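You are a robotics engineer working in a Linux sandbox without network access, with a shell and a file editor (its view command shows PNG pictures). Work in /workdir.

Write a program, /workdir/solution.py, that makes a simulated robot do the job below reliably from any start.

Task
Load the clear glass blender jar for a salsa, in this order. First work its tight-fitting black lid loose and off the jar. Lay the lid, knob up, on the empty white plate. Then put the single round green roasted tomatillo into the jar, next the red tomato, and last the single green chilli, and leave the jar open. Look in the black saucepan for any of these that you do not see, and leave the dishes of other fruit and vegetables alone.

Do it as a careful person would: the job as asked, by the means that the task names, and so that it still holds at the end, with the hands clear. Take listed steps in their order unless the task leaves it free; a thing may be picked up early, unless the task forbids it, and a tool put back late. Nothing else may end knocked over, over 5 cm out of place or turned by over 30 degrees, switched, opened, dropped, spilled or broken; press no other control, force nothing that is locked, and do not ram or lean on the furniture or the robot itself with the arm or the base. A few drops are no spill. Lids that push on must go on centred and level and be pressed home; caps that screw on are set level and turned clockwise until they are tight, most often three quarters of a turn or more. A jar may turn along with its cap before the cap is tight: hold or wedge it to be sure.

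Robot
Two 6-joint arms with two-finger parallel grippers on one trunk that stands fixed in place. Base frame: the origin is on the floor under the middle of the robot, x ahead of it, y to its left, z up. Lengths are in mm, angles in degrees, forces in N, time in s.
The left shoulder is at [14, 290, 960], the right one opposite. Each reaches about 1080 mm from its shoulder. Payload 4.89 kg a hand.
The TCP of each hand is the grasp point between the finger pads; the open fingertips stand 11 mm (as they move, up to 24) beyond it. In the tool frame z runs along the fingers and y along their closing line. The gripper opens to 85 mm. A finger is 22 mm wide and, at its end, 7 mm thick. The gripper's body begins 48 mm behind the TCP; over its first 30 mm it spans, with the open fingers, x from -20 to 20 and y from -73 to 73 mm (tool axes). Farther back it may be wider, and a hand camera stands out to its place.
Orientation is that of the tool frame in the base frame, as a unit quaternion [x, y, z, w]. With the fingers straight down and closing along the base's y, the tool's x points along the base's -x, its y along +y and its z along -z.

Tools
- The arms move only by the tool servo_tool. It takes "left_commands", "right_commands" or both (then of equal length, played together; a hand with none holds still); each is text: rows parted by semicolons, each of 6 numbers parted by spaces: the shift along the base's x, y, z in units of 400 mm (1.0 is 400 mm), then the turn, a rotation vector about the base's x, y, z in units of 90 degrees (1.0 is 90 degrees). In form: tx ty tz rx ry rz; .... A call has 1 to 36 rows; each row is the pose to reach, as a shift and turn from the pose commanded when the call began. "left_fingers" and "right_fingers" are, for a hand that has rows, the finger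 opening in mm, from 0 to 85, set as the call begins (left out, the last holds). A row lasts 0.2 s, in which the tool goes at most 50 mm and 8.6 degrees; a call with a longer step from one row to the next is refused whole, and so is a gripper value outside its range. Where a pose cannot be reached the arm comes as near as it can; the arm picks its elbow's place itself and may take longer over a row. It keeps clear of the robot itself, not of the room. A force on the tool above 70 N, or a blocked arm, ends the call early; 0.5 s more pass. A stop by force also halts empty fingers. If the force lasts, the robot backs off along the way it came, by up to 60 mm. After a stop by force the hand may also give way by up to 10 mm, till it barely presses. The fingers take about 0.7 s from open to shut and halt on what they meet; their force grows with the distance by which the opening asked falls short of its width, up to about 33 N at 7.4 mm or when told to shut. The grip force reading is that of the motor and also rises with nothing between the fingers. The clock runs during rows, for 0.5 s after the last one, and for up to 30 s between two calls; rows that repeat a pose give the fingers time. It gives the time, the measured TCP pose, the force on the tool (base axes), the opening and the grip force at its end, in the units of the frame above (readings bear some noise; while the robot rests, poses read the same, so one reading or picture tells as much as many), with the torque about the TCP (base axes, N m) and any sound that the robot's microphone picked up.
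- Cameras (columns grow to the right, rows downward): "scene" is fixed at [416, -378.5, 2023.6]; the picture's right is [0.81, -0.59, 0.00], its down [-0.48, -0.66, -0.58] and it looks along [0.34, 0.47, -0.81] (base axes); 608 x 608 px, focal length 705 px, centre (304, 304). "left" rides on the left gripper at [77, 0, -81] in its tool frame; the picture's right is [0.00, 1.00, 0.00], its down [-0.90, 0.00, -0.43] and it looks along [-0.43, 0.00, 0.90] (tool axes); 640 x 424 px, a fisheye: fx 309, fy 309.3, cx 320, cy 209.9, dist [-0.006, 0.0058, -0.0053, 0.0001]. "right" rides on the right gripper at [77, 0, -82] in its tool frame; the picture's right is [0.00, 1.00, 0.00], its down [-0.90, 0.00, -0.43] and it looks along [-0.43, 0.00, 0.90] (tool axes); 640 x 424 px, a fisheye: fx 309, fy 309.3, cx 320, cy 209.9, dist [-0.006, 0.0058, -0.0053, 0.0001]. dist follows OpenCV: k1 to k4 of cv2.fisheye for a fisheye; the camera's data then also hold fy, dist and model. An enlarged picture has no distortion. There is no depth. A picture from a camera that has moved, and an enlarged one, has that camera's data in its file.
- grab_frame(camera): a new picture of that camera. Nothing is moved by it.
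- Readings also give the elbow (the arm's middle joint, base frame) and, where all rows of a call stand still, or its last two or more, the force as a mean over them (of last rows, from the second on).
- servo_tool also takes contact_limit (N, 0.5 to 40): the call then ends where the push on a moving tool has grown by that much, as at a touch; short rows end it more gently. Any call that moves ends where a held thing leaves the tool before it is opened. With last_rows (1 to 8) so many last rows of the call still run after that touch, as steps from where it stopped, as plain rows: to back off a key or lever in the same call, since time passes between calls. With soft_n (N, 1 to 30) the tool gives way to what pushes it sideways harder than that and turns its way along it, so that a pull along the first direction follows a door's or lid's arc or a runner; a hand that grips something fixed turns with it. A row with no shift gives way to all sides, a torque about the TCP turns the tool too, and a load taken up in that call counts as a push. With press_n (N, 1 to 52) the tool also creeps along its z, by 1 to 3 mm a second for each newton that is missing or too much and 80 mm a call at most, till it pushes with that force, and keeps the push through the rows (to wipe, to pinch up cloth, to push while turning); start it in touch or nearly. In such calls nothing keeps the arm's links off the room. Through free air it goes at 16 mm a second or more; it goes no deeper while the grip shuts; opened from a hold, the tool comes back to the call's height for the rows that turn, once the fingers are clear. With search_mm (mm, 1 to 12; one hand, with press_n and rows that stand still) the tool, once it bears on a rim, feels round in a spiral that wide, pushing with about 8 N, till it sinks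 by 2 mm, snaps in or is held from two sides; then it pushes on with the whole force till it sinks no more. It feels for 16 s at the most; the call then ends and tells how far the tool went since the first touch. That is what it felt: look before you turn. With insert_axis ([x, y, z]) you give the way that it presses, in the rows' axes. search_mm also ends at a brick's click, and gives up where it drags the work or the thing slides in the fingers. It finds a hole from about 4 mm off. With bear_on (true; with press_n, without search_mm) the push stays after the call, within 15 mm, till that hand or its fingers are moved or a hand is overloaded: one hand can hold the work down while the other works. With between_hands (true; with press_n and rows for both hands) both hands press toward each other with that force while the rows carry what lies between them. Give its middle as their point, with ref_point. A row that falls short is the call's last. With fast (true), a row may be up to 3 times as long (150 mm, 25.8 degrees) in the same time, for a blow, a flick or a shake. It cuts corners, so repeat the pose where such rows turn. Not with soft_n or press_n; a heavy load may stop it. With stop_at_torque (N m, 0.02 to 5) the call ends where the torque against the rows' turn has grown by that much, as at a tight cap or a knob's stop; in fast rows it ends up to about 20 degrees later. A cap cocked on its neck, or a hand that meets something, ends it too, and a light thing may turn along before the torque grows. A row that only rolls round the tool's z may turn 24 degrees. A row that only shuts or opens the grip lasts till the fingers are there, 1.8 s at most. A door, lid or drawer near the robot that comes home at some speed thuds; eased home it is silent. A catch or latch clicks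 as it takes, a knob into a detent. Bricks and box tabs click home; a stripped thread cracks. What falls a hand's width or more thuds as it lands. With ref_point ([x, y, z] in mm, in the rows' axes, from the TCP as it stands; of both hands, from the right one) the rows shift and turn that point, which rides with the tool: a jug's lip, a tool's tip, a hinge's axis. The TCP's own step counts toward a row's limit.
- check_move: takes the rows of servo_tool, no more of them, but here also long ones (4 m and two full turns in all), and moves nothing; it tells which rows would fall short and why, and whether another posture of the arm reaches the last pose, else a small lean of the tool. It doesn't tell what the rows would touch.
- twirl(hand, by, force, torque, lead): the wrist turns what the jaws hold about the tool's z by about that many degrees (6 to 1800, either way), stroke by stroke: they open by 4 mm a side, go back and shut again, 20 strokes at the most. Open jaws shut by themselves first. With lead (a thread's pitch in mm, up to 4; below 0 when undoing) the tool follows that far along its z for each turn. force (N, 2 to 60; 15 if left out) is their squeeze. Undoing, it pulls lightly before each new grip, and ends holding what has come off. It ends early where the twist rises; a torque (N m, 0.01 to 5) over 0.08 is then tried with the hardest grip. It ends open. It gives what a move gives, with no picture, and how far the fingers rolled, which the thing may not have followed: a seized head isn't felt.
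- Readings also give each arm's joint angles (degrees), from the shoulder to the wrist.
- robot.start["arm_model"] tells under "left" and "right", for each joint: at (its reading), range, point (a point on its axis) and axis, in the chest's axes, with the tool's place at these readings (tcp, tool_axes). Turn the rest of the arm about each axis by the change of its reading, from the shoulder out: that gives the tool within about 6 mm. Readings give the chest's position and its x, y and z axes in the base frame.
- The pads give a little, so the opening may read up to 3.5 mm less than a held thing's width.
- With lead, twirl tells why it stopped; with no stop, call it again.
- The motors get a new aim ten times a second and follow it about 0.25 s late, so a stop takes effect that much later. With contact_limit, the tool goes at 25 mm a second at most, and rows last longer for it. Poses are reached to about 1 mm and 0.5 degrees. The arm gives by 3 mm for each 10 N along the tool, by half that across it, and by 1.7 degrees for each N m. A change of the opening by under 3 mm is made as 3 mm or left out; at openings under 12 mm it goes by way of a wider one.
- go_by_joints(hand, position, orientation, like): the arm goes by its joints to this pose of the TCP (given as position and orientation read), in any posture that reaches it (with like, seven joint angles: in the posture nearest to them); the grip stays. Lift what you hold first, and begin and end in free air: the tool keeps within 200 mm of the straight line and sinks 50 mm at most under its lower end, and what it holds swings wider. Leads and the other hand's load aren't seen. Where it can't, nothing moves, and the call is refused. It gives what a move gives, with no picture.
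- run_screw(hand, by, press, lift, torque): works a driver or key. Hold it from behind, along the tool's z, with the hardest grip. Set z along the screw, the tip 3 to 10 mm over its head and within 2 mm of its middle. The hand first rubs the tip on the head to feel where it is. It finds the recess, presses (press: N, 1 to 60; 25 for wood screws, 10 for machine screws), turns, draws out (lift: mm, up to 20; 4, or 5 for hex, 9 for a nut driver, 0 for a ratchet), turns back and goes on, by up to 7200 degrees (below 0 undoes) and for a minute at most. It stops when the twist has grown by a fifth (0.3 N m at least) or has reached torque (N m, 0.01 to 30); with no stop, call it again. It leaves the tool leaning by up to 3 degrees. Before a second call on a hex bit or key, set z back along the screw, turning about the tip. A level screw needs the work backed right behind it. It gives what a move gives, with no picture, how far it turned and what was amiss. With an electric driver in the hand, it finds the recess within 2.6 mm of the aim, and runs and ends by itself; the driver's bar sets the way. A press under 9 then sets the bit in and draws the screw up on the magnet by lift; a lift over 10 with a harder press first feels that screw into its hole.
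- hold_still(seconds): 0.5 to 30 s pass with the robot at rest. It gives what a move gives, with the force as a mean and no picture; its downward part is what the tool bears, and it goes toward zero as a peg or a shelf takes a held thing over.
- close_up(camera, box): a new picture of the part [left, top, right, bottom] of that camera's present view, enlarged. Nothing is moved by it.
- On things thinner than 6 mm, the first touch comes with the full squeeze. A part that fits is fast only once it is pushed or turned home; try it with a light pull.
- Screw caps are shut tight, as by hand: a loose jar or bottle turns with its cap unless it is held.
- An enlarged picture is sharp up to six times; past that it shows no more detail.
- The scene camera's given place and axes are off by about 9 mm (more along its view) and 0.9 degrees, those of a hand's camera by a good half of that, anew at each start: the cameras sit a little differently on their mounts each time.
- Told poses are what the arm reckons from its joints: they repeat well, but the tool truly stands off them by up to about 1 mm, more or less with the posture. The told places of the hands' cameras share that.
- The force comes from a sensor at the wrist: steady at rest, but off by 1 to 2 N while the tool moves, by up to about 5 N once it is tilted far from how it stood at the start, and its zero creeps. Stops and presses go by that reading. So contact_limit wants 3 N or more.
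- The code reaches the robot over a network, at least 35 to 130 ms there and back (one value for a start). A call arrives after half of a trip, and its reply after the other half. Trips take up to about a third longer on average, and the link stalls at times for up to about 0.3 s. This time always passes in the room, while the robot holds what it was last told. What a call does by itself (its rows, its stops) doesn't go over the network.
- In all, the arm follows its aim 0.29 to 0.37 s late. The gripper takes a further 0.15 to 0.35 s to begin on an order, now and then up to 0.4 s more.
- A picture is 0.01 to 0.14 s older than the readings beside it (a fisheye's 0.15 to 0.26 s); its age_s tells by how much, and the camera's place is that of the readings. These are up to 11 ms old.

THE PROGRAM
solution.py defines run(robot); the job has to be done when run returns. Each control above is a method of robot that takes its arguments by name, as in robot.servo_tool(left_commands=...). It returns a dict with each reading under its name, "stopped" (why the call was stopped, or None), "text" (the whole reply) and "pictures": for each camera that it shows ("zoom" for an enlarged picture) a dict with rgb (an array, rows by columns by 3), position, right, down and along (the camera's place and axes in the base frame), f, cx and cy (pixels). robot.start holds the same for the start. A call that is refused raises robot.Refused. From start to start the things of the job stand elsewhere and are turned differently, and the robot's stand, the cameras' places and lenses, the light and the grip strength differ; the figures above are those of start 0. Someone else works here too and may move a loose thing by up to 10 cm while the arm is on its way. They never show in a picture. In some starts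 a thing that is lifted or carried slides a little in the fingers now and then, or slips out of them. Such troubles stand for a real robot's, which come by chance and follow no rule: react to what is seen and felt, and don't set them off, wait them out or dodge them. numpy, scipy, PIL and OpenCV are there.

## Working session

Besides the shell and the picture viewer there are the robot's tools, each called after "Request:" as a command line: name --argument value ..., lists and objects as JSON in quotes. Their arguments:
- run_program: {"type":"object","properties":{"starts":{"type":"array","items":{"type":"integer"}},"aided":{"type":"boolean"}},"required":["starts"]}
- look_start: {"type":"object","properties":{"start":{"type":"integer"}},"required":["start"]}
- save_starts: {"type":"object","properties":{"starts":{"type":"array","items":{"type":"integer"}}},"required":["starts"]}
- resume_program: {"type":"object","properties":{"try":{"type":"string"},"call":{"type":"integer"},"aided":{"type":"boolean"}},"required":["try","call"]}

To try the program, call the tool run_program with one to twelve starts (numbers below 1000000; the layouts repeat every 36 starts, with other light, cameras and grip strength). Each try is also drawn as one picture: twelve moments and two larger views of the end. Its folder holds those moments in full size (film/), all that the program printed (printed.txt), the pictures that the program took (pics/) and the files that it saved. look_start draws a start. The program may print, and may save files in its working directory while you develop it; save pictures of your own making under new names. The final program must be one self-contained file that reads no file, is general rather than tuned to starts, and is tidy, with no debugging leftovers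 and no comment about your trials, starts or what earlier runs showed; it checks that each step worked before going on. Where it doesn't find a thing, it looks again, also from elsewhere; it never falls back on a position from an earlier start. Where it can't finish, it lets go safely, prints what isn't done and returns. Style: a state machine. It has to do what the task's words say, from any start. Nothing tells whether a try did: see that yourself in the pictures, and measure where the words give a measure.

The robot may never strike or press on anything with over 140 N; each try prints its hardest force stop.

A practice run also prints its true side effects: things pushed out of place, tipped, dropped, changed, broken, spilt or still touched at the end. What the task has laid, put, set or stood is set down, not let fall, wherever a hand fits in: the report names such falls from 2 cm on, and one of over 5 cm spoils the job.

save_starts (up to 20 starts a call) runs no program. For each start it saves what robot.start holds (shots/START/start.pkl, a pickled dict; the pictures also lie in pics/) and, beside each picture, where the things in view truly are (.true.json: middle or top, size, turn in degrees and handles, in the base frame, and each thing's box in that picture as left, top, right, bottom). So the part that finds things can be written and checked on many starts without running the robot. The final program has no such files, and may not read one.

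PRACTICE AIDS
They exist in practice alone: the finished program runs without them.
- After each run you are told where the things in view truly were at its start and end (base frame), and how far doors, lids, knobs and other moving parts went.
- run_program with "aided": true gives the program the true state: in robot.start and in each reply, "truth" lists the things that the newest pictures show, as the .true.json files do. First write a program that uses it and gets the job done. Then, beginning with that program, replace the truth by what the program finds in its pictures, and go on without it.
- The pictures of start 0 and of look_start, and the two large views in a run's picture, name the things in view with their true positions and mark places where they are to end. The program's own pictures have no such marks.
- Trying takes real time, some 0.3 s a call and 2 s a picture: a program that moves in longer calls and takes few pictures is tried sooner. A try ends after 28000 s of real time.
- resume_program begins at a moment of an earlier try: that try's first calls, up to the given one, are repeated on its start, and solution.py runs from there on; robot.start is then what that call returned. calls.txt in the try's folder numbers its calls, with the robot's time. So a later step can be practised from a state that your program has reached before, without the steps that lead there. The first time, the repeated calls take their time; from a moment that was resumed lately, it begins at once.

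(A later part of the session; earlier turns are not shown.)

Request:
run_program --starts '[328,364,366,360,363,371,386,395]' --aided true

```text
start 328: the program ran to its end; ended at 320 s after 227 calls; force stops 0; side effects: none; picture: runs/070_start328/film.png
truly, at the start (base frame, mm): blender jar middle [878.0, 292.0, 1017.0], turned -13.0 degrees; blender lid middle [854.0, 298.0, 1150.0], turned -13.0 degrees; enamel plate middle [765.0, 709.0, 911.0], turned -152.0 degrees; roasted tomatillo middle [889.0, -285.0, 964.0], turned -93.0 degrees; plum tomato middle [851.0, -205.0, 972.0], turned -95.0 degrees; jalapeno chilli middle [994.0, 487.0, 911.0], turned -88.0 degrees
truly, at the end (base frame, mm): blender jar middle [946.0, 265.0, 1017.0], turned -8.0 degrees; blender lid middle [765.0, 708.0, 927.0], turned -100.0 degrees; enamel plate middle [765.0, 709.0, 911.0], turned -152.0 degrees; roasted tomatillo middle [920.0, 246.0, 937.0], turned -22.0 degrees; plum tomato middle [938.0, 283.0, 949.0], turned -37.0 degrees; jalapeno chilli middle [894.0, 271.0, 939.0], turned -91.0 degrees; saucepan middle [903.0, -308.0, 1005.0], turned -52.0 degrees
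truly, parts that move: blender rotor turns from 0 (shut) to 360 (open) degrees: -0 at the start, -0 to 8.5 on the way, 8.5 at the end; pot drawer slides from 0 (shut) to 350 (open) mm: 0 at the start, 0 to 0 on the way, 0 at the end; oven knob turns from 0 (shut) to 240 (open) degrees: 0 at the start, 0 to 0 on the way, 0 at the end; pan drawer slides from 0 (shut) to 350 (open) mm: 0 at the start, 0 to 0 on the way, 0 at the end; oven light button slides from 0 (shut) to 4 (open) mm: -0 at the start, -0 to -0 on the way, -0 at the end; front left burner knob turns from 0 (shut) to 160 (open) degrees: 0 at the start, 0 to 0 on the way, 0 at the end; back left burner knob turns from 0 (shut) to 160 (open) degrees: 0 at the start, 0 to 0 on the way, 0 at the end; centre burner knob turns from 0 (shut) to 160 (open) degrees: 0 at the start, 0 to 0 on the way, 0 at the end
The jar is loaded and open.
END clock 320 calls 227 cpu 40 troubles 0

start 364: the program ran to its end; ended at 381 s after 254 calls; force stops 0; side effects: none; picture: runs/070_start364/film.png
truly, at the start (base frame, mm): blender jar middle [878.0, 292.0, 1017.0], turned -13.0 degrees; blender lid middle [854.0, 298.0, 1150.0], turned -13.0 degrees; enamel plate middle [765.0, 709.0, 911.0], turned -152.0 degrees; roasted tomatillo middle [889.0, -285.0, 964.0], turned -93.0 degrees; plum tomato middle [851.0, -205.0, 972.0], turned -95.0 degrees; jalapeno chilli middle [994.0, 487.0, 911.0], turned -88.0 degrees
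truly, at the end (base frame, mm): blender jar middle [878.0, 290.0, 1017.0], turned -13.0 degrees; blender lid middle [766.0, 708.0, 927.0], turned -100.0 degrees; enamel plate middle [765.0, 709.0, 911.0], turned -152.0 degrees; roasted tomatillo middle [856.0, 320.0, 936.0], turned 79.0 degrees; plum tomato middle [847.0, 274.0, 954.0], turned 12.0 degrees; jalapeno chilli middle [882.0, 283.0, 952.0], turned -92.0 degrees; saucepan middle [903.0, -308.0, 1005.0], turned -52.0 degrees
truly, parts that move: blender rotor turns from 0 (shut) to 360 (open) degrees: -0 at the start, -1 to -0 on the way, -0.8 at the end; pot drawer slides from 0 (shut) to 350 (open) mm: 0 at the start, 0 to 0 on the way, 0 at the end; oven knob turns from 0 (shut) to 240 (open) degrees: 0 at the start, 0 to 0 on the way, 0 at the end; pan drawer slides from 0 (shut) to 350 (open) mm: 0 at the start, 0 to 0 on the way, 0 at the end; oven light button slides from 0 (shut) to 4 (open) mm: -0 at the start, -0 to -0 on the way, -0 at the end; front left burner knob turns from 0 (shut) to 160 (open) degrees: 0 at the start, 0 to 0 on the way, 0 at the end; back left burner knob turns from 0 (shut) to 160 (open) degrees: 0 at the start, 0 to 0 on the way, 0 at the end; centre burner knob turns from 0 (shut) to 160 (open) degrees: 0 at the start, 0 to 0 on the way, 0 at the end
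FAR
Could not put it into the jar: the right hand cannot reach it.
The jar is loaded and open.
END clock 381 calls 254 cpu 47 troubles 1

start 366: the program ran to its end; ended at 403 s after 273 calls; force stops 0; side effects: none; picture: runs/070_start366/film.png
truly, at the start (base frame, mm): blender jar middle [1003.0, 177.0, 1017.0], turned -12.0 degrees; blender lid middle [979.0, 182.0, 1150.0], turned -12.0 degrees; enamel plate middle [823.0, 550.0, 911.0], turned -70.0 degrees; roasted tomatillo middle [939.0, -285.0, 964.0], turned -93.0 degrees; plum tomato middle [901.0, -205.0, 972.0], turned -95.0 degrees; jalapeno chilli middle [959.0, 320.0, 911.0], turned -94.0 degrees
truly, at the end (base frame, mm): blender jar middle [995.0, 169.0, 1017.0], turned -14.0 degrees; blender lid middle [823.0, 547.0, 927.0], turned -34.0 degrees; enamel plate middle [823.0, 549.0, 911.0], turned -70.0 degrees; roasted tomatillo middle [986.0, 155.0, 935.0], turned -109.0 degrees; plum tomato middle [979.0, 195.0, 949.0], turned -12.0 degrees; jalapeno chilli middle [970.0, 145.0, 960.0], turned -175.0 degrees
truly, parts that move: blender rotor turns from 0 (shut) to 360 (open) degrees: -0 at the start, -0 to 0.8 on the way, 0.8 at the end; pot drawer slides from 0 (shut) to 350 (open) mm: 0 at the start, 0 to 0 on the way, 0 at the end; oven knob turns from 0 (shut) to 240 (open) degrees: 0 at the start, 0 to 0 on the way, 0 at the end; oven light button slides from 0 (shut) to 4 (open) mm: -0 at the start, -0 to -0 on the way, -0 at the end; pan drawer slides from 0 (shut) to 350 (open) mm: 0 at the start, 0 to 0 on the way, 0 at the end; front left burner knob turns from 0 (shut) to 160 (open) degrees: 0 at the start, 0 to 0 on the way, 0 at the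 end; back left burner knob turns from 0 (shut) to 160 (open) degrees: 0 at the start, 0 to 0 on the way, 0 at the end; centre burner knob turns from 0 (shut) to 160 (open) degrees: 0 at the start, 0 to 0 on the way, 0 at the end
FAR
Could not put it into the jar: the right hand cannot reach it.
The jar is loaded and open.
END clock 403 calls 273 cpu 36 troubles 1

start 360: the program ran to its end; ended at 524 s after 363 calls; force stops 0; side effects: blender jar was pushed out of place; picture: runs/070_start360/film.png
truly, at the start (base frame, mm): blender jar middle [1045.0, 94.0, 1017.0], turned -12.0 degrees; blender lid middle [1022.0, 99.0, 1150.0], turned -12.0 degrees; enamel plate middle [849.0, 638.0, 911.0], turned 47.0 degrees; roasted tomatillo middle [939.0, -284.0, 964.0], turned -93.0 degrees; plum tomato middle [901.0, -205.0, 972.0], turned -95.0 degrees; jalapeno chilli middle [935.0, 270.0, 911.0], turned -8.0 degrees
truly, at the end (base frame, mm): blender jar middle [1078.0, 67.0, 1017.0], turned -112.0 degrees; blender lid middle [849.0, 638.0, 927.0], turned -122.0 degrees; enamel plate middle [849.0, 638.0, 911.0], turned 47.0 degrees; plum tomato middle [1079.0, 75.0, 954.0], turned 36.0 degrees; jalapeno chilli middle [1075.0, 120.0, 959.0], turned 34.0 degrees
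truly, parts that move: blender rotor turns from 0 (shut) to 360 (open) degrees: -0 at the start, -10.8 to 0.1 on the way, -10.8 at the end; pot drawer slides from 0 (shut) to 350 (open) mm: 0 at the start, 0 to 0 on the way, 0 at the end; oven knob turns from 0 (shut) to 240 (open) degrees: 0 at the start, 0 to 0 on the way, 0 at the end; oven light button slides from 0 (shut) to 4 (open) mm: -0 at the start, -0 to -0 on the way, -0 at the end; pan drawer slides from 0 (shut) to 350 (open) mm: 0 at the start, 0 to 0 on the way, 0 at the end; front left burner knob turns from 0 (shut) to 160 (open) degrees: 0 at the start, 0 to 0 on the way, 0 at the end; back left burner knob turns from 0 (shut) to 160 (open) degrees: 0 at the start, 0 to 0 on the way, 0 at the end; centre burner knob turns from 0 (shut) to 160 (open) degrees: 0 at the start, 0 to 0 on the way, 0 at the end
Could not turn the jar back: the left hand cannot reach it.
Could not turn the jar back: the left hand cannot reach it.
Could not turn the jar back: the left hand cannot reach it.
Could not turn the jar back: the left hand cannot reach it.
Not done: the jar does not stand as it stood.
END clock 524 calls 363 cpu 62 troubles 4

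start 363: the program ran to its end; ended at 391 s after 276 calls; force stops 0; side effects: none; picture: runs/070_start363/film.png
truly, at the start (base frame, mm): blender jar middle [914.0, 178.0, 1017.0], turned -93.0 degrees; blender lid middle [915.0, 202.0, 1150.0], turned -93.0 degrees; enamel plate middle [868.0, 440.0, 911.0], turned 152.0 degrees; roasted tomatillo middle [939.0, -285.0, 964.0], turned -93.0 degrees; plum tomato middle [901.0, -205.0, 972.0], turned -95.0 degrees; jalapeno chilli middle [1088.0, 172.0, 911.0], turned -29.0 degrees
truly, at the end (base frame, mm): blender jar middle [914.0, 179.0, 1017.0], turned -94.0 degrees; blender lid middle [867.0, 441.0, 927.0], turned -113.0 degrees; enamel plate middle [868.0, 440.0, 911.0], turned 152.0 degrees; roasted tomatillo middle [897.0, 187.0, 939.0], turned 36.0 degrees; plum tomato middle [935.0, 214.0, 948.0], turned -66.0 degrees; jalapeno chilli middle [883.0, 204.0, 955.0], turned -123.0 degrees
truly, parts that move: blender rotor turns from 0 (shut) to 360 (open) degrees: -0 at the start, -0 to 1 on the way, 1 at the end; pot drawer slides from 0 (shut) to 350 (open) mm: 0 at the start, 0 to 0 on the way, 0 at the end; pan drawer slides from 0 (shut) to 350 (open) mm: 0 at the start, 0 to 0 on the way, 0 at the end; oven knob turns from 0 (shut) to 240 (open) degrees: 0 at the start, 0 to 0 on the way, 0 at the end; oven light button slides from 0 (shut) to 4 (open) mm: -0 at the start, -0 to -0 on the way, -0 at the end; front left burner knob turns from 0 (shut) to 160 (open) degrees: 0 at the start, 0 to 0 on the way, 0 at the end; back left burner knob turns from 0 (shut) to 160 (open) degrees: 0 at the start, 0 to 0 on the way, 0 at the end
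FAR
Could not put it into the jar: the right hand cannot reach it.
The jar is loaded and open.
END clock 390 calls 276 cpu 39 troubles 1

start 371: the program ran to its end; ended at 416 s after 295 calls; force stops 0; side effects: none; picture: runs/070_start371/film.png
truly, at the start (base frame, mm): blender jar middle [834.0, 164.0, 1017.0], turned -126.0 degrees; blender lid middle [848.0, 183.0, 1150.0], turned -126.0 degrees; enamel plate middle [786.0, 616.0, 911.0], turned 158.0 degrees; roasted tomatillo middle [889.0, -284.0, 964.0], turned -93.0 degrees; plum tomato middle [851.0, -205.0, 972.0], turned -95.0 degrees; jalapeno chilli middle [1041.0, 200.0, 911.0], turned -166.0 degrees
truly, at the end (base frame, mm): blender jar middle [835.0, 165.0, 1017.0], turned -126.0 degrees; blender lid middle [784.0, 614.0, 927.0], turned -126.0 degrees; enamel plate middle [786.0, 616.0, 911.0], turned 158.0 degrees; roasted tomatillo middle [876.0, 182.0, 937.0], turned -110.0 degrees; plum tomato middle [831.0, 178.0, 951.0], turned -72.0 degrees; jalapeno chilli middle [869.0, 209.0, 946.0], turned -12.0 degrees; saucepan middle [903.0, -308.0, 1005.0], turned -52.0 degrees
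truly, parts that move: blender rotor turns from 0 (shut) to 360 (open) degrees: -0 at the start, -0 to 0.9 on the way, 0.7 at the end; pot drawer slides from 0 (shut) to 350 (open) mm: 0 at the start, 0 to 0 on the way, 0 at the end; pan drawer slides from 0 (shut) to 350 (open) mm: 0 at the start, 0 to 0 on the way, 0 at the end; oven knob turns from 0 (shut) to 240 (open) degrees: 0 at the start, 0 to 0 on the way, 0 at the end; oven light button slides from 0 (shut) to 4 (open) mm: -0 at the start, -0 to -0 on the way, -0 at the end; front left burner knob turns from 0 (shut) to 160 (open) degrees: 0 at the start, 0 to 0 on the way, 0 at the end; back left burner knob turns from 0 (shut) to 160 (open) degrees: 0 at the start, 0 to 0 on the way, 0 at the end
FAR
Could not put it into the jar: the right hand cannot reach it.
Could not put it into the jar: there is no clear way for the left hand.
The jar is loaded and open.
END clock 416 calls 295 cpu 63 troubles 2

start 386: the program ran to its end; ended at 375 s after 275 calls; force stops 0; side effects: none; picture: runs/070_start386/film.png
truly, at the start (base frame, mm): blender jar middle [961.0, 144.0, 1017.0], turned 55.0 degrees; blender lid middle [947.0, 125.0, 1150.0], turned 55.0 degrees; enamel plate middle [865.0, 643.0, 911.0], turned 0.0 degrees; roasted tomatillo middle [939.0, -285.0, 964.0], turned -93.0 degrees; plum tomato middle [901.0, -205.0, 972.0], turned -95.0 degrees; jalapeno chilli middle [1034.0, 487.0, 911.0], turned -83.0 degrees
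truly, at the end (base frame, mm): blender jar middle [967.0, 149.0, 1017.0], turned 54.0 degrees; blender lid middle [865.0, 645.0, 927.0], turned -108.0 degrees; enamel plate middle [865.0, 643.0, 911.0], turned 0.0 degrees; roasted tomatillo middle [936.0, 151.0, 938.0], turned 26.0 degrees; plum tomato middle [971.0, 116.0, 948.0], turned 55.0 degrees; jalapeno chilli middle [954.0, 143.0, 966.0], turned -96.0 degrees
truly, parts that move: blender rotor turns from 0 (shut) to 360 (open) degrees: -0 at the start, -0 to 0.9 on the way, 0.9 at the end; pot drawer slides from 0 (shut) to 350 (open) mm: 0 at the start, 0 to 0 on the way, 0 at the end; oven knob turns from 0 (shut) to 240 (open) degrees: 0 at the start, 0 to 0 on the way, 0 at the end; pan drawer slides from 0 (shut) to 350 (open) mm: 0 at the start, 0 to 0 on the way, 0 at the end; front left burner knob turns from 0 (shut) to 160 (open) degrees: 0 at the start, 0 to 0 on the way, 0 at the end; back left burner knob turns from 0 (shut) to 160 (open) degrees: 0 at the start, 0 to 0 on the way, 0 at the end; centre burner knob turns from 0 (shut) to 160 (open) degrees: 0 at the start, 0 to 0 on the way, 0 at the end; oven light button slides from 0 (shut) to 4 (open) mm: -0 at the start, -0 to -0 on the way, -0 at the end
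FAR
Could not put it into the jar: the right hand cannot reach it.
The jar is loaded and open.
END clock 375 calls 275 cpu 37 troubles 1

start 395: the program ran to its end; ended at 341 s after 233 calls; force stops 0; side effects: none; picture: runs/070_start395/film.png
truly, at the start (base frame, mm): blender jar middle [976.0, 81.0, 1017.0], turned -106.0 degrees; blender lid middle [983.0, 104.0, 1150.0], turned -106.0 degrees; enamel plate middle [878.0, 554.0, 911.0], turned 164.0 degrees; roasted tomatillo middle [939.0, -284.0, 964.0], turned -93.0 degrees; plum tomato middle [901.0, -205.0, 972.0], turned -95.0 degrees; jalapeno chilli middle [957.0, 304.0, 911.0], turned 87.0 degrees
truly, at the end (base frame, mm): blender jar middle [976.0, 81.0, 1017.0], turned -106.0 degrees; blender lid middle [878.0, 557.0, 927.0], turned -26.0 degrees; enamel plate middle [878.0, 554.0, 911.0], turned 164.0 degrees; roasted tomatillo middle [972.0, 82.0, 935.0], turned -17.0 degrees; plum tomato middle [1000.0, 117.0, 947.0], turned -48.0 degrees; jalapeno chilli middle [977.0, 87.0, 957.0], turned 146.0 degrees
truly, parts that move: hood fan switch slides from 0 (shut) to 35 (open) mm: 0 at the start, 0 to 0 on the way, 0 at the end; blender rotor turns from 0 (shut) to 360 (open) degrees: -0 at the start, -0 to 1.5 on the way, 1.4 at the end; oven knob turns from 0 (shut) to 240 (open) degrees: 0 at the start, 0 to 0 on the way, 0 at the end; oven light button slides from 0 (shut) to 4 (open) mm: -0 at the start, -0 to -0 on the way, -0 at the end; pot drawer slides from 0 (shut) to 350 (open) mm: 0 at the start, 0 to 0 on the way, 0 at the end; pan drawer slides from 0 (shut) to 350 (open) mm: 0 at the start, 0 to 0 on the way, 0 at the end; front left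 burner knob turns from 0 (shut) to 160 (open) degrees: 0 at the start, 0 to 0 on the way, 0 at the end; back left burner knob turns from 0 (shut) to 160 (open) degrees: 0 at the start, 0 to 0 on the way, 0 at the end
FAR
Could not put it into the jar: the right hand cannot reach it.
The jar is loaded and open.
END clock 341 calls 233 cpu 33 troubles 1
```

```bash
cd /workdir && ls && wc -l src/*.py && cat runs/070_start360/trace.txt | tail -80; ls runs/070_start360 runs/070_start360/film
```

```text
build.sh
dev
ends_063.png
ends_068.png
final_063.py
pics
runs
shots
solution.py
src
src_bak_026
src_bak_033
src_bak_036
src_bak_062
start0
view
  144 src/a_head.py
   93 src/b_arm.py
  177 src/c_world.py
  294 src/d_plan.py
  424 src/e_see.py
   95 src/f_drive.py
  758 src/g_job.py
 1985 total
  #310 454.4 l rows9 {'left_fingers': 85.0} [500.0, 469.5, 1340.6] F [-0.4, -0.7, -1.3] op 85.2 0.1  
  #312 459.6 r rows20 {'right_fingers': 85.0} [892.8, -260.3, 1137.4] F [-0.4, 2.0, -0.3] op 85.2 0.1  
  #313 grab_frame right
  SEE find_pan  [ 900.1 -239.8  947. ]  0.76 err 1
  SEE find_plate  [848.1 637.  900. ]  0.66 err 1
  SEE find_knob  [847.6 636.  945. ]  0.7 err 2
  SEE find_jar  [1085.8   89.1  900. ]  0.62 err 1
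  SEE find_handle  -112.1  0.64 err -0
  SEE find_item chilli None  0.0 
  #315 467.4 r rows25 {'right_fingers': 85.0} [500.4, -449.7, 1340.2] F [-0.7, 0.9, -0.5] op 85.2 0.2  
  #317 472.8 l rows22 {'left_fingers': 85.0} [893.8, 166.8, 1190.3] F [-0.4, 0.4, -0.7] op 85.2 0.1  
  #318 grab_frame left
  SEE find_pan  [ 900.1 -239.8  947. ]  0.75 err 1
  SEE find_plate  [848.1 637.  900. ]  0.68 err 1
  SEE find_knob  [848.  636.3 945. ]  0.69 err 2
  SEE find_jar  [1084.8   89.9  900. ]  0.56 err 2
  SEE find_handle  -111.4  0.7 err 1
  SEE find_item chilli None  0.0 
  #320 476.5 r rows2 {'right_fingers': 85.0} [499.6, -449.7, 1339.5] F [0.0, 1.0, -1.0] op 85.2 0.0  
  #322 479.1 l rows8 {'left_fingers': 85.0} [917.9, 5.5, 1088.1] F [-0.3, -0.4, -0.9] op 85.2 0.1  
  #323 grab_frame left
  SEE find_pan  [ 900.4 -239.8  947. ]  0.74 err 1
  SEE find_plate  [848.1 637.  900. ]  0.68 err 1
  SEE find_knob  [848.2 636.2 945. ]  0.69 err 2
  SEE find_jar  [1084.6   89.3  900. ]  0.57 err 2
  SEE find_handle  -111.4  0.75 err 1
  SEE find_item chilli None  0.0 
STATE turn_back t=479
  #325 483.0 r rows2 {'right_fingers': 85.0} [500.3, -450.3, 1339.8] F [0.0, 1.1, -1.2] op 85.2 0.1  
Could not turn the jar back: the left hand cannot reach it.
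STATE recover t=483
STATE survey t=483
  #327 489.3 l rows25 {'left_fingers': 85.0} [760.0, 520.2, 1329.9] F [-0.3, -0.4, -0.8] op 85.2 0.2  
  #329 491.8 r rows8 {'right_fingers': 85.0} [700.2, -329.9, 1330.6] F [-1.8, 0.0, -0.8] op 85.2 0.0  
  #330 grab_frame left
  #331 grab_frame right
  #333 494.6 l rows8 {'left_fingers': 85.0} [604.7, 329.7, 1369.7] F [-0.5, 0.4, -0.6] op 85.2 0.1  
  #335 497.0 r rows7 {'right_fingers': 85.0} [669.9, -189.6, 1369.4] F [-1.7, 1.0, -0.5] op 85.2 0.0  
  #336 grab_frame left
  #337 grab_frame right
  SEE find_pan  [ 900.4 -239.4  947. ]  0.73 err 1
  SEE find_plate  [848.1 637.  900. ]  0.65 err 1
  SEE find_knob  [847.6 636.1 945. ]  0.71 err 2
  SEE find_jar  [1085.8   88.7  900. ]  0.6 err 2
  SEE find_handle  -112.3  0.64 err -0
STATE turn_back t=497
  #339 501.9 r rows11 {'right_fingers': 85.0} [500.5, -450.1, 1340.4] F [-0.6, 2.0, -0.8] op 85.2 0.0  
Could not turn the jar back: the left hand cannot reach it.
STATE recover t=502
STATE survey t=502
  #341 504.5 l rows8 {'left_fingers': 85.0} [759.8, 520.2, 1330.3] F [-0.5, -0.4, -0.6] op 85.2 0.1  
  #343 507.0 r rows8 {'right_fingers': 85.0} [699.7, -329.9, 1330.3] F [-1.0, 0.8, -0.3] op 85.2 0.0  
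  #344 grab_frame left
  #345 grab_frame right
  #347 509.9 l rows8 {'left_fingers': 85.0} [605.2, 329.8, 1370.2] F [-0.6, 0.1, -1.1] op 85.2 0.0  
  #349 512.2 r rows7 {'right_fingers': 85.0} [669.6, -190.3, 1370.0] F [-0.9, -0.1, -0.8] op 85.2 0.1  
  #350 grab_frame left
  #351 grab_frame right
  SEE find_pan  [ 899.7 -238.7  947. ]  0.73 err 2
  SEE find_plate  [848.1 637.  900. ]  0.66 err 1
  SEE find_knob  [846.6 636.5 945. ]  0.7 err 3
  SEE find_jar  [1085.7   89.   900. ]  0.6 err 2
  SEE find_handle  -112.1  0.63 err -0
STATE check t=512
STATE survey t=512
  #353 516.5 l rows8 {'left_fingers': 85.0} [759.4, 519.9, 1329.9] F [-0.2, -0.4, -0.4] op 85.2 0.0  
  #355 518.8 r rows7 {'right_fingers': 85.0} [700.0, -330.3, 1329.7] F [-0.9, 1.6, -1.0] op 85.2 0.0  
  #356 grab_frame left
  #357 grab_frame right
  #359 521.7 l rows8 {'left_fingers': 85.0} [604.6, 330.5, 1369.9] F [-0.4, 0.2, -0.7] op 85.2 0.1  
  #361 524.0 r rows7 {'right_fingers': 85.0} [669.9, -189.5, 1370.1] F [-1.0, 0.3, -1.0] op 85.2 0.0  
  #362 grab_frame left
  #363 grab_frame right
  SEE find_pan  [ 899.7 -238.7  947. ]  0.73 err 2
  SEE find_plate  [848.1 637.  900. ]  0.67 err 1
  SEE find_knob  [847.4 636.8 945. ]  0.71 err 2
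  SEE find_jar  [1085.5   88.9  900. ]  0.59 err 2
  SEE find_handle  -112.3  0.64 err -0
Not done: the jar does not stand as it stood.
END clock 524 calls 363 cpu 62 troubles 4
runs/070_start360:
calls.txt
film
film.png
log.pkl
pics
printed.txt
solution.py
trace.txt

runs/070_start360/film:
00_0s.png
01_23s.png
02_52s.png
03_83s.png
04_112s.png
05_143s.png
06_177s.png
07_222s.png
08_279s.png
09_350s.png
10_442s.png
11_524s.png
```

```bash
cd /workdir && cat src/g_job.py
```

```text
# ---------------------------------------------------------------- the job

class State(Enum):
    CALIBRATE = "calibrate the cameras"
    SURVEY = "look round"
    CHOOSE = "choose the next step"
    SLIDE_JAR = "slide the jar"
    TURN_JAR = "turn the jar's handle to the right hand"
    PULL_LID = "pull the lid off"
    TAKE_LID = "take the loose lid"
    LAY_LID = "lay the lid on the plate"
    PICK = "pick an ingredient up"
    DELIVER = "put it into the jar"
    PEEK = "look into the jar"
    SET_DOWN = "set it down within reach"
    TURN_BACK = "turn the jar back"
    CHECK = "check the result"
    RECOVER = "recover"
    GIVE_UP = "give up"
    DONE = "done"


@dataclass
class Held:
    """What a hand carries; its middle and spheres are in the tool frame."""
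    hand: str
    kind: Kind  # None for the lid
    middle: np.ndarray
    spheres: np.ndarray
    frame: np.ndarray  # the tool's frame when it was picked up
    width: float


# Poses as (position, yaw, pitch).
REST = {"left": ((500, 470, 1340), -35, 58), "right": ((500, -450, 1340), 45, 58)}
LOOKOUTS = ({"left": ((760, 520, 1330), -35, 68), "right": ((700, -330, 1330), 35, 66)},
            {"left": ((605, 330, 1370), -5, 66), "right": ((670, -190, 1370), 10, 68)})
PLATE_LOOKOUT = ((620, -20, 1370), 60, 72)
WAY_MARGIN = 32.0
GOOD_SCORE = -4.0
WALL_OPENING = 36.0
MOST_TROUBLES = 12
MOST_STEPS = 110


class Job:
    def __init__(self, robot):
        self.driver = Driver(robot)
        self.cameras = {}
        self.world = World()
        self.held = None
        self.loaded = []            # the ingredients that are in the jar
        self.released = None        # the ingredient that was let go in the jar's mouth, till it is seen again
        self.lid_has_slipped = False
        self.turned = 0.0           # how far the robot has turned the jar
        self.home = None            # where the jar belongs, while the robot has slid it aside
        self.blocked = None         # an ingredient that the jar stands in the way of
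        self.way_is_checked = False
        self.way_out = {hand: None for hand in HANDS}  # where a hand that is among things backs out to
        self.attempt = None         # the reach that the present step is making
        self.troubles = Counter()

    # ------------------------------------------------------------ the state machine

    def run(self):
        steps = {State.CALIBRATE: self.calibrate, State.SURVEY: self.survey, State.CHOOSE: self.choose,
                 State.SLIDE_JAR: self.slide_jar, State.TURN_JAR: self.turn_jar, State.PULL_LID: self.pull_lid,
                 State.TAKE_LID: self.take_lid, State.LAY_LID: self.lay_lid, State.TURN_BACK: self.turn_back,
                 State.PICK: self.pick, State.DELIVER: self.deliver, State.PEEK: self.peek,
                 State.SET_DOWN: self.set_down, State.CHECK: self.check, State.RECOVER: self.recover,
                 State.GIVE_UP: self.give_up}
        state, count = State.CALIBRATE, 0
        while state is not State.DONE:
            count, self.attempt = count + 1, None
            if count > MOST_STEPS or sum(self.troubles.values()) > MOST_TROUBLES:
                state = State.GIVE_UP
            try:
                state = steps[state]()
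            except Trouble as trouble:
                print(f"Could not {state.value}: {trouble}.")
                self.troubles[state] += 1
                if self.attempt is not None:
                    self.world.failed.append(self.attempt)
                state = State.RECOVER
        print("Not done: " + "; ".join(self.undone()) + "." if self.undone() else "The jar is loaded and open.")

    def undone(self):
        lid = [] if self.world.lid_is_laid else ["the lid is not on the plate"]
        is_astray = abs(self.turned) > 25.0 or (self.home is not None and norm(self.world.jar - self.home) > 40.0)
        jar = ["the jar does not stand as it stood"] if is_astray else []
        return lid + [f"the {kind.name} is not in the jar" for kind in self.remaining()] + jar

    def remaining(self):
        return [kind for kind in RECIPE if kind not in self.loaded]

    def choose(self):
        world = self.world
        if self.held is not None:
            if self.held.kind is None:
                return State.LAY_LID
            return State.SET_DOWN if world.lid_is_on else State.DELIVER
        if not world.lid_is_on and (self.lid_has_slipped or not world.lid_is_laid):
            return State.TAKE_LID
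        self.review_way()
        if (self.blocked is None) != (self.home is None) and self.troubles[State.SLIDE_JAR] < 4:
            return State.SLIDE_JAR
        if self.blocked is not None and self.home is not None:
            return State.PICK
        if world.lid_is_on:
            return State.TURN_JAR if self.turn_needed() else State.PULL_LID
        if abs(self.turned) > 10.0 and self.troubles[State.TURN_BACK] < (2 if self.remaining() else 4):
            return State.TURN_BACK
        return State.PICK if self.remaining() else State.CHECK

    def review_way(self):
        """Note whether the jar is in the way: of any ingredient while it is shut, and later of the next one."""
        world = self.world
        if self.blocked not in world.items:
            self.blocked = None
        if self.home is not None and norm(world.jar - self.home) < 20.0:
            self.home = None
        if self.home is None and not self.way_is_checked:
            kinds = [kind for kind in self.remaining()[:None if world.lid_is_on else 1] if kind in world.items]
            self.blocked = next((kind for kind in kinds if self.pick_score(kind, world.jar) < GOOD_SCORE), None)
        self.way_is_checked = True

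    # ------------------------------------------------------------ looking

    def bodies(self):
        return {hand: body_spheres(hand, self.driver.joints(hand), self.driver.opening(hand), self.load(hand))
                for hand in HANDS}

    def view(self, hand, camera):
        view = View(self.driver.picture(hand), camera)
        for middles, radii in self.bodies().values():
            view.hide(middles, radii + 4.0)
        return view

    def look(self, *hands):
        return [self.view(hand, self.cameras[hand]) for hand in hands]

    def calibrate(self):
        """Find how each camera sits on its hand; then the counter, and the colour that each camera gives it."""
        pictures = {hand: [] for hand in HANDS}
        for lookout in LOOKOUTS[::-1]:
            for hand in HANDS:
                self.go_to(hand, *lookout[hand])
                pictures[hand].append(self.driver.picture(hand))
        cameras = {hand: self.measure_camera(hand, pictures[hand]) for hand in HANDS}
        views = {hand: [View(picture, cameras[hand]) for picture in pictures[hand]] for hand in HANDS}
        self.world.corner = find_corner(views["left"] + views["right"])
        if self.world.corner is None:
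            raise Trouble("the counter is not in sight")
        self.cameras = {hand: replace(cameras[hand], cast=find_cast(views[hand], self.world.corner)) for hand in HANDS}
        return State.SURVEY

    def measure_camera(self, hand, pictures):
        """Its place shows in how it sees the open fingers, and its aim when it is rolled about its line of sight."""
        def placed(camera):
            mount_error = find_mount_error([View(picture, camera) for picture in pictures])
            if mount_error is None:
                raise Trouble("the fingers are not in sight")
            return replace(camera, mount_error=mount_error)

        camera = placed(Camera())
        first, (position, frame) = self.view(hand, camera), self.driver.pose(hand)
        roll = Rotation.from_rotvec(90.0 * SIDE[hand] * first.axes[2], degrees=True).as_matrix()
        self.go(hand, first.place + roll @ (position - first.place), roll @ frame)
        aim_error = find_aim_error([first, self.view(hand, camera)])
        return camera if aim_error is None else placed(Camera(aim_error=aim_error))

    def free_hands(self):
        return [hand for hand in HANDS if self.load(hand) is None]

    def survey(self):
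        """Find everything, from further places as long as something is missing.

        With a load in hand, the hand that looked makes way, and what is still missing is left till the load is down.
        """
        views = []
        for lookout in LOOKOUTS:
            for hand in self.free_hands():
                self.go_to(hand, *lookout[hand])
            views += self.look(*self.free_hands())
        missing = self.take_stock(views)
        for aim in self.hiding_places():
            if missing:
                views += self.look_from(lambda space, now: plan_search(space, aim, now))
                missing = self.take_stock(views)
        if self.held is not None:
            self.rest(OTHER[self.held.hand])
        elif self.released is not None and missing == [self.released.name]:
            self.loaded.append(self.released)
        elif missing:
            raise Trouble("did not find the " + ", the ".join(missing))
        self.released = None
        return State.CHOOSE

    def hiding_places(self):
        """The inside of the saucepan and the counter round the jar."""
        world = self.world
        if world.jar is None:
            return []
        return ([] if world.pan is None else [world.pan]) + list(world.jar + 110.0 * heading(np.array([50.0, -50.0])))

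    def look_from(self, plan):
        """Look with the free hand that can best take the planned pose; gives the view in a list, if there is one."""
        reaches = (plan(Space(self.world, hand, OPEN), self.driver.joints(hand)) for hand in self.free_hands())
        reaches = [reach for reach in reaches if reach is not None]
        if not reaches:
            return []
        hand = max(reaches, key=lambda reach: reach.score).hand
        self.rest(OTHER[hand])
        reach = plan(self.space(hand, OPEN), self.driver.joints(hand))
        if reach is None:
            return []
        self.go(hand, reach.position, reach.frame, OPEN)
        return self.look(hand)

    def take_stock(self, views):
        """Bring the world up to date from views of the whole place; gives the names of what is missing."""
        world = self.world
        found = {}
        for name, find in (("pan", find_pan), ("plate", find_plate), ("knob", find_knob), ("jar", find_jar)):
            if name == "jar" and world.lid_is_on:
                found[name] = at_height(world.knob, COUNTER_Z)
            elif name != "knob" or self.held is None or self.held.kind is not None:
                found[name] = find_again(find, views, world, getattr(world, name))
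            if found.get(name) is not None:
                setattr(world, name, found[name])
        missing = [name for name, place in found.items() if place is None]
        if "jar" in missing:
            return missing
        world.handle = find_handle(views, world)
        if world.handle is None and world.lid_is_on:
            missing.append("handle")
        world.items = {}
        self.map_clutter(views)
        for kind in self.remaining()[::-1]:
            if self.held is None or self.held.kind != kind:
                item = find_item(kind, views, world)
                if item is None:
                    missing.append(kind.name)
                else:
                    world.items[kind] = item
        self.map_clutter(views)
        return missing

    def map_clutter(self, views):
        """Clutter is whatever is not known, and it takes the views of both hands to tell where it stands."""
        if self.held is None:
            self.world.clutter = find_clutter(views, self.world)

    def measure_knob(self, hand):
        """Measure the knob from near by; gives how far it is from where it was thought to be."""
        world = self.world
        knob = find_knob(self.look(hand), world, world.knob)
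        if knob is None:
            raise Trouble("the knob is not in sight")
        shift, world.knob = knob - world.knob, knob
        if world.lid_is_on:
            world.jar = at_height(knob, COUNTER_Z)
        return shift

    def measure_jar(self, hand):
        world = self.world
        if world.lid_is_on:
            return self.measure_knob(hand)
        jar = find_jar(self.look(*HANDS), world, world.jar)
        if jar is None:
            raise Trouble("the jar is not in sight")
        shift, world.jar = jar - world.jar, jar
        return shift

    def measure_handle(self, _):
        world, views = self.world, self.look(*HANDS)
        before = world.jar + HANDLE_R * heading(world.handle)
        jar = find_jar(views, world, world.jar)
        if jar is None:
            raise Trouble("the jar is not in sight")
        if norm(jar - world.jar) > 12.0:
            world.jar, world.knob = jar, at_height(jar, KNOB_Z)
        handle = find_handle(views, world)
        if handle is None:
            raise Trouble("the handle is not in sight")
        world.handle = handle
        return world.jar + HANDLE_R * heading(world.handle) - before

    def measure_item(self, hand, kind):
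        """Gives None if the plan no longer holds although the ingredient may be in its place."""
        world, before = self.world, self.world.items[kind]
        views, has_changed = self.look(hand), False
        if norm(before.middle[:2] - world.pan[:2]) < PAN_R:
            pan = find_pan(views, world, world.pan)
            if pan is not None and norm(pan - world.pan) > 14.0:
                has_changed, world.pan = True, pan
        item = find_item(kind, views, world, before.middle)
        if item is None:
            raise Trouble(f"the {kind.name} is not in sight")
        turn = wrap(2.0 * (item.yaw - before.yaw)) / 2.0
        has_changed |= kind.is_long and abs(turn) > 12.0
        world.items[kind] = replace(item, yaw=before.yaw + turn / 2.0) if abs(turn) < 30.0 else item
        return None if has_changed else item.middle - before.middle

    # ------------------------------------------------------------ moving

    def load(self, hand):
        return self.held.spheres if self.held is not None and self.held.hand == hand else None

    def space(self, hand, opening=None):
        """The room for a hand, which leaves the other one free to back out."""
        opening = self.driver.opening(hand) if opening is None else opening
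        other, (middles, radii) = OTHER[hand], self.bodies()[OTHER[hand]]
        if self.way_out[other] is not None:
            joints = joints_for(other, self.way_out[other], self.driver.pose(other)[1])
            if np.isfinite(joints).all():
                backed_out = body_spheres(other, joints, self.driver.opening(other), self.load(other))[0]
                middles, radii = np.vstack([middles, backed_out]), np.tile(radii, 2)
        return Space(self.world, hand, opening, (middles, radii), self.load(hand))

    def go(self, hand, position, frame, fingers=None):
        """Go to a pose in free air by a way that is clear of everything."""
< truncated lines 323-446 >
...     if self.world.lid_is_on:
            return Space(self.world, hand, OPEN, allow={"lid": 10.0}), knob_grips(self.world.knob)
        return Space(self.world, hand, WALL_OPENING), rim_grips(self.world.jar)

    def seize_jar(self, hand, plan):
        is_shut = self.world.lid_is_on
        self.rest(OTHER[hand])
        reach = self.come_near(hand, plan, self.measure_jar, OPEN if is_shut else WALL_OPENING)
        self.enter(reach)
        self.grip(hand, *((30.0, 48.0, "the knob") if is_shut else (1.5, 16.0, "the jar's wall")))
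        return reach

    def leave_jar(self, hand, way_out):
        self.driver.fingers(hand, OPEN if self.world.lid_is_on else WALL_OPENING)
        self.way_out[hand] = self.driver.pose(hand)[0] + way_out
        self.back_out(hand)
        self.measure_jar(hand)

    def pick_score(self, kind, jar):
        """How well an ingredient could be picked up with the jar at this place."""
        world = self.world.with_jar_at(jar)
        reaches = [plan_pick(Space(world, hand, OPEN), world.items[kind]) for hand in HANDS]
        return max(score_of(reach) for reach in reaches)

    def plan_slide(self, hand, shift):
        """The open jar stays upright only if it is dragged square to the wall that is gripped."""
        space, grips = self.jar_grips(hand)
        if not self.world.lid_is_on:
            grips.merit[:, np.abs(heading(ROUND) @ unit(shift)) < 0.99] = -np.inf
        here = grips.scores(*grips.rate(space))
        free = space.allowing(jar=TOUCH, handle=TOUCH, lid=TOUCH, knob=TOUCH)
        there = grips.scores(*grips.rate(free, (shift / 2, shift)))
        return grips.best(hand, np.minimum(here, there), self.driver.joints(hand))

    def shift_that_frees(self, kind):
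        """A short slide of the jar after which the ingredient can be picked up well, or at least better; or None."""
        world = self.world
        best, to_beat = None, self.pick_score(kind, world.jar) + 3.0
        for length in (70.0, 100.0, 130.0):
            for shift in length * heading(np.arange(0.0, 360.0, 30.0)):
                score = self.pick_score(kind, world.jar + shift) if world.has_room_to_slide(shift) else -np.inf
                if score > to_beat and any(self.plan_slide(hand, shift) for hand in HANDS):
                    best, to_beat = shift, score
            if best is not None and to_beat >= GOOD_SCORE + 4.0:
                break
        return best

    def slide_jar(self):
        """Slide the jar out of the way of an ingredient, or back to its place."""
        world, driver = self.world, self.driver
        shift = self.shift_that_frees(self.blocked) if self.home is None else self.home - world.jar
        if shift is None:
            self.blocked = None
            return State.CHOOSE
        hand = max(HANDS, key=lambda hand: score_of(self.plan_slide(hand, shift)))
        reach = self.seize_jar(hand, lambda: self.plan_slide(hand, shift))
        start, lift = driver.pose(hand)[0], 6.0 * UP * world.lid_is_on
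        driver.line(hand, start + lift, step=3.0)
        driver.line(hand, start + lift + shift, step=9.0, contact_limit=15.0)
        driver.line(hand, at_height(driver.pose(hand)[0], start[2]), step=3.0)
        self.home = world.jar if self.home is None else self.home
        self.world = world.with_jar_at(world.jar + (driver.pose(hand)[0] - start) * (1, 1, 0))
        self.leave_jar(hand, reach.way_out)
        return State.CHOOSE

    def turn_needed(self):
        """The least turn of the jar after which the right hand can hold its handle well."""
        world, grips = self.world, handle_grips(self.world.jar)
        scores = grips.scores(*grips.rate(Space(world, "right", 55.0, allow={"handle": TOUCH}))).max(0)
        turns = wrap(ROUND - world.handle)
        if scores[np.argmin(np.abs(turns))] >= min(scores.max() - 4.0, 6.0):
            return 0.0
        good = np.min([np.roll(scores, k) for k in (-2, 0, 2)], 0)
        turns = turns[good >= min(good.max() - 2.0, 9.0)]
        for turn in sorted(np.r_[turns, turns - 360.0 * np.sign(turns)], key=abs):
            bar = world.jar + HANDLE_R * heading(world.handle + np.linspace(0.0, turn, 40))
            sweep = bar[:, None] + (np.array(HANDLE_CORNERS)[1:3, 1:] - COUNTER_Z) * UP
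            room = world.gap(sweep, "counter", "stove", "jar", "handle", "lid", "knob").min(-1)
            if room.min() >= min(HANDLE_HALF + 8.0, room[0] - 1.0):
                return turn
        raise Trouble("the handle cannot be brought within reach")

    def stroke(self, wanted):
        """Grip the jar, turn it about its own axis toward the wanted angle and let go."""
        world, angles = self.world, {}

        def plan(hand):
            reach, angles[hand] = plan_stroke(*self.jar_grips(hand), wanted, self.driver.joints(hand))
            return reach

        hand = "left" if world.lid_is_on else max(HANDS, key=lambda hand: score_of(plan(hand)))
        reach = self.seize_jar(hand, lambda: plan(hand))
        self.driver.arc(hand, world.jar, angles[hand], turn=5.0)
        turn = angles[hand] + wrap(bearing((self.driver.pose(hand)[1] @ reach.frame.T)[:, 0]) - angles[hand])
        self.turned += turn
        world.handle = None if world.handle is None else wrap(world.handle + turn)
        self.leave_jar(hand, yawed(turn) @ reach.way_out)

    def turn_jar(self):
        self.stroke(self.turn_needed())
        return State.CHOOSE

    def turn_back(self):
        self.stroke(-self.turned)
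        return State.CHOOSE

    # ------------------------------------------------------------ the lid

    def plan_knob(self, hand):
        """A grip on the knob with which the lid can also be lifted and laid on the plate."""
        world, grips = self.world, knob_grips(self.world.knob)
        here = grips.scores(*grips.rate(self.knob_space(hand)))
        lifted = grips.scores(*grips.rate(self.knob_space(hand), (55.0 * UP,)))
        laid = knob_grips(at_height(world.plate, PLATE_WELL_Z + LID_HEIGHT))
        there = laid.scores(*laid.rate(Space(replace(world, knob=None), hand, OPEN, allow={"plate": 8.0})))
        scores = np.minimum(np.minimum(here, lifted + 6.0), there.max(1, keepdims=True) + 4.0)
        return grips.best(hand, scores, self.driver.joints(hand))

    def plan_handle(self, hand):
        world = self.world
        grips = handle_grips(world.jar)
        turn = yawed(world.handle)
        positions = world.jar + (grips.positions[:, 0] - world.jar) @ turn.T
        return best_reach(self.space(hand, 55.0), positions, turn @ grips.frames[:, 0], grips.ways_out[:, 0] @ turn.T,
                          grips.merit[:, 0], 5.0, 14.0, self.driver.joints(hand))

    def pull_lid(self):
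        """The right hand holds the jar down by its handle while the left one draws the lid out by its knob."""
        world, driver = self.world, self.driver
        self.rest("left")
        self.enter(self.come_near("right", lambda: self.plan_handle("right"), self.measure_handle, 55.0))
        self.grip("right", 9.0, 28.0, "the handle")
        self.enter(self.come_near("left", lambda: self.plan_knob("left"), self.measure_knob, OPEN))
        empty = driver.weigh("left")
        self.grip("left", 30.0, 48.0, "the knob")
        start = driver.pose("left")[0]
        for rise in (22.0, 34.0):
            driver.line("left", start + rise * UP, step=4.0)
            if driver.opening("left") < 30.0:
                raise Trouble("the knob has left the fingers")
            if driver.weigh("left") - empty < 4.5:
                break
        else:
            driver.line("left", start, step=4.0)
            raise Trouble("it is still fast")
        knob, world.knob = world.knob + driver.pose("left")[0] - start, None
        self.take("left", None, knob, lid_spheres(knob))
        self.way_out["left"] = start + 55.0 * UP
        driver.fingers("right", 55.0)
        self.back_out("left")
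        self.back_out("right")
        return State.CHOOSE

    def take_lid(self):
        world, hand = self.world, "left"
        self.rest(OTHER[hand])
        self.enter(self.come_near(hand, lambda: self.plan_knob(hand), self.measure_knob, OPEN))
        self.grip(hand, 30.0, 48.0, "the knob")
        self.take(hand, None, world.knob, lid_spheres(world.knob))
        world.knob = None
        self.way_out[hand] = self.driver.pose(hand)[0] + 55.0 * UP
        self.back_out(hand)
        return State.CHOOSE

    def lay_lid(self):
        world, held = self.world, self.held
        hand = held.hand

        def plan():
            spot = at_height(world.plate, PLATE_WELL_Z + LID_HEIGHT)
            space = self.space(hand, 70.0).allowing(plate=TOUCH, counter=8.0)
            return plan_put(space, spot[None], np.zeros(1), held.middle, held.frame, self.driver.joints(hand))

        def measure(_):
            self.go_to(OTHER[hand], *PLATE_LOOKOUT)
            plate = find_plate(self.look(*HANDS), world, world.plate)
            if plate is None:
                raise Trouble("the plate is not in sight")
            shift, world.plate = plate - world.plate, plate
            return shift

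        reach = self.come_near(hand, plan, measure)
        world.knob, self.lid_has_slipped = self.lower(reach), False
        self.way_out[hand] -= 50.0 * reach.frame[:, 2]
        self.back_out(hand)
        self.measure_knob(hand)
        return State.CHOOSE

    # ------------------------------------------------------------ the ingredients

    def pick(self):
        world = self.world
        kind = self.blocked if world.lid_is_on else self.remaining()[0]
        if kind not in world.items:
            raise Trouble(f"the {kind.name} has not been found")

        def worth(hand):
            reach = plan_pick(Space(world, hand, OPEN), world.items[kind])
            if reach is None:
                return -np.inf
            delivers = world.lid_is_on or plan_drop(Space(world, hand, OPEN), kind, np.zeros(3)) is not None
            return reach.score + 30.0 * delivers

        def plan():
            """Clutter is mapped generously, so a hand that finds no other grip may come nearer to it."""
            spaces = (self.space(hand).allowing(clutter=nearer) for nearer in (0.0, 8.0, 16.0))
            reaches = (plan_pick(space, world.items[kind], self.driver.joints(hand)) for space in spaces)
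            return next(filter(None, reaches), None)

        hand = max(HANDS, key=worth)
        self.rest(OTHER[hand])
        reach = self.come_near(hand, plan, lambda _: self.measure_item(hand, kind), spread_for(kind))
        self.enter(reach)
        self.squeeze(hand, kind)
        item = world.items.pop(kind)
        self.take(hand, kind, item.middle, item.spheres())
        self.back_out(hand)
        return State.CHOOSE

    def deliver(self):
        held = self.held
        hand, kind = held.hand, held.kind

        def plan():
            return plan_drop(self.space(hand), kind, held.middle, self.driver.joints(hand))

        if plan() is None:
            return State.SET_DOWN
        reach = self.come_near(hand, plan, self.measure_jar)
        self.enter(reach)
        self.held, self.released = None, kind
        self.driver.fingers(hand, held.width + RELEASE_GAP)
        self.back_out(hand)
        return State.PEEK

    def peek(self):
        """See whether the next ingredient of the recipe lies in the jar."""
        world, kind = self.world, self.remaining()[0]
        for _ in range(2):
            views = self.look_from(plan_peek)
            jar = find_jar(views, world, world.jar) if views else None
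            if jar is None:
                break
            shift, world.jar = jar - world.jar, jar
            if norm(shift) < 25.0:
                if is_in_jar(kind, views[0], world):
                    self.loaded.append(kind)
                    self.released = None
                    return State.CHOOSE
                break
        return State.SURVEY

    def set_down(self):
        """Lay the ingredient on a free spot of the counter from which it can be brought to the jar."""
        world, held = self.world, self.held
        hand, kind = held.hand, held.kind
        x, y = grid(world.corner[0] + np.arange(60, 330, 30), world.corner[1] + np.arange(70, 700, 30))
        spots = np.c_[x, y, np.full(len(x), COUNTER_Z + kind.height / 2)]
        later = world if self.home is None else world.with_jar_at(self.home)
        room = np.minimum(*(w.gap(spots + 60.0 * UP, "counter", "stove") for w in (world, later)))
        room = np.minimum(room, world.gap(spots, "counter"))
        taker = max(HANDS, key=lambda h: -norm(later.jar - arm_base(h)))
        merit = 0.1 * np.minimum(room, 120.0) - 0.05 * np.maximum(norm(spots - arm_base(taker)) - 780.0, 0.0)
        merit -= 0.01 * norm(spots - self.driver.pose(hand)[0])
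        spots, merit = spots[room > 50.0], merit[room > 50.0]
        space = self.space(hand, kind.width + RELEASE_GAP).allowing(counter=6.0)
        reach = plan_put(space, spots, merit, held.middle, held.frame, self.driver.joints(hand))
        if reach is None:
            raise Trouble("there is no free spot")
        self.go(hand, reach.before, reach.frame)
        core = (self.driver.pose(hand)[1] @ (held.spheres[-1, :3] - held.spheres[0, :3]))
        world.items[kind] = Item(kind, self.lower(reach), bearing(core))
        self.back_out(hand)
        self.blocked = None
        return State.CHOOSE

    # ------------------------------------------------------------ ending and recovering

    def check(self):
        """With both hands clear, see that the lid still lies on the plate."""
        self.survey()
        return State.DONE if self.world.lid_is_laid else State.CHOOSE

    def let_go(self):
        for hand in self.free_hands():
            if self.way_out[hand] is not None:
                self.driver.fingers(hand, min(self.driver.opening(hand) + 25.0, OPEN))
                self.back_out(hand)

    def recover(self):
        self.let_go()
        self.way_is_checked = False
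        if not self.cameras:
            return State.CALIBRATE
        is_lost = self.held is None and self.remaining() and self.remaining()[0] not in self.world.items
        return State.PEEK if is_lost and self.world.lid_is_laid else State.SURVEY

    def give_up(self):
        """Draw the free hands back, then set down what is held and draw that hand back too."""
        endings = [self.let_go] + [partial(self.rest, hand) for hand in self.free_hands()]
        if self.held is not None:
            endings += [self.set_down if self.held.kind else self.lay_lid, self.let_go]
            endings += [partial(self.rest, hand) for hand in HANDS]
        for ending in endings:
            try:
                ending()
            except Trouble as trouble:
                print(f"While giving up: {trouble}.")
        return State.DONE


def run(robot):
    Job(robot).run()
```

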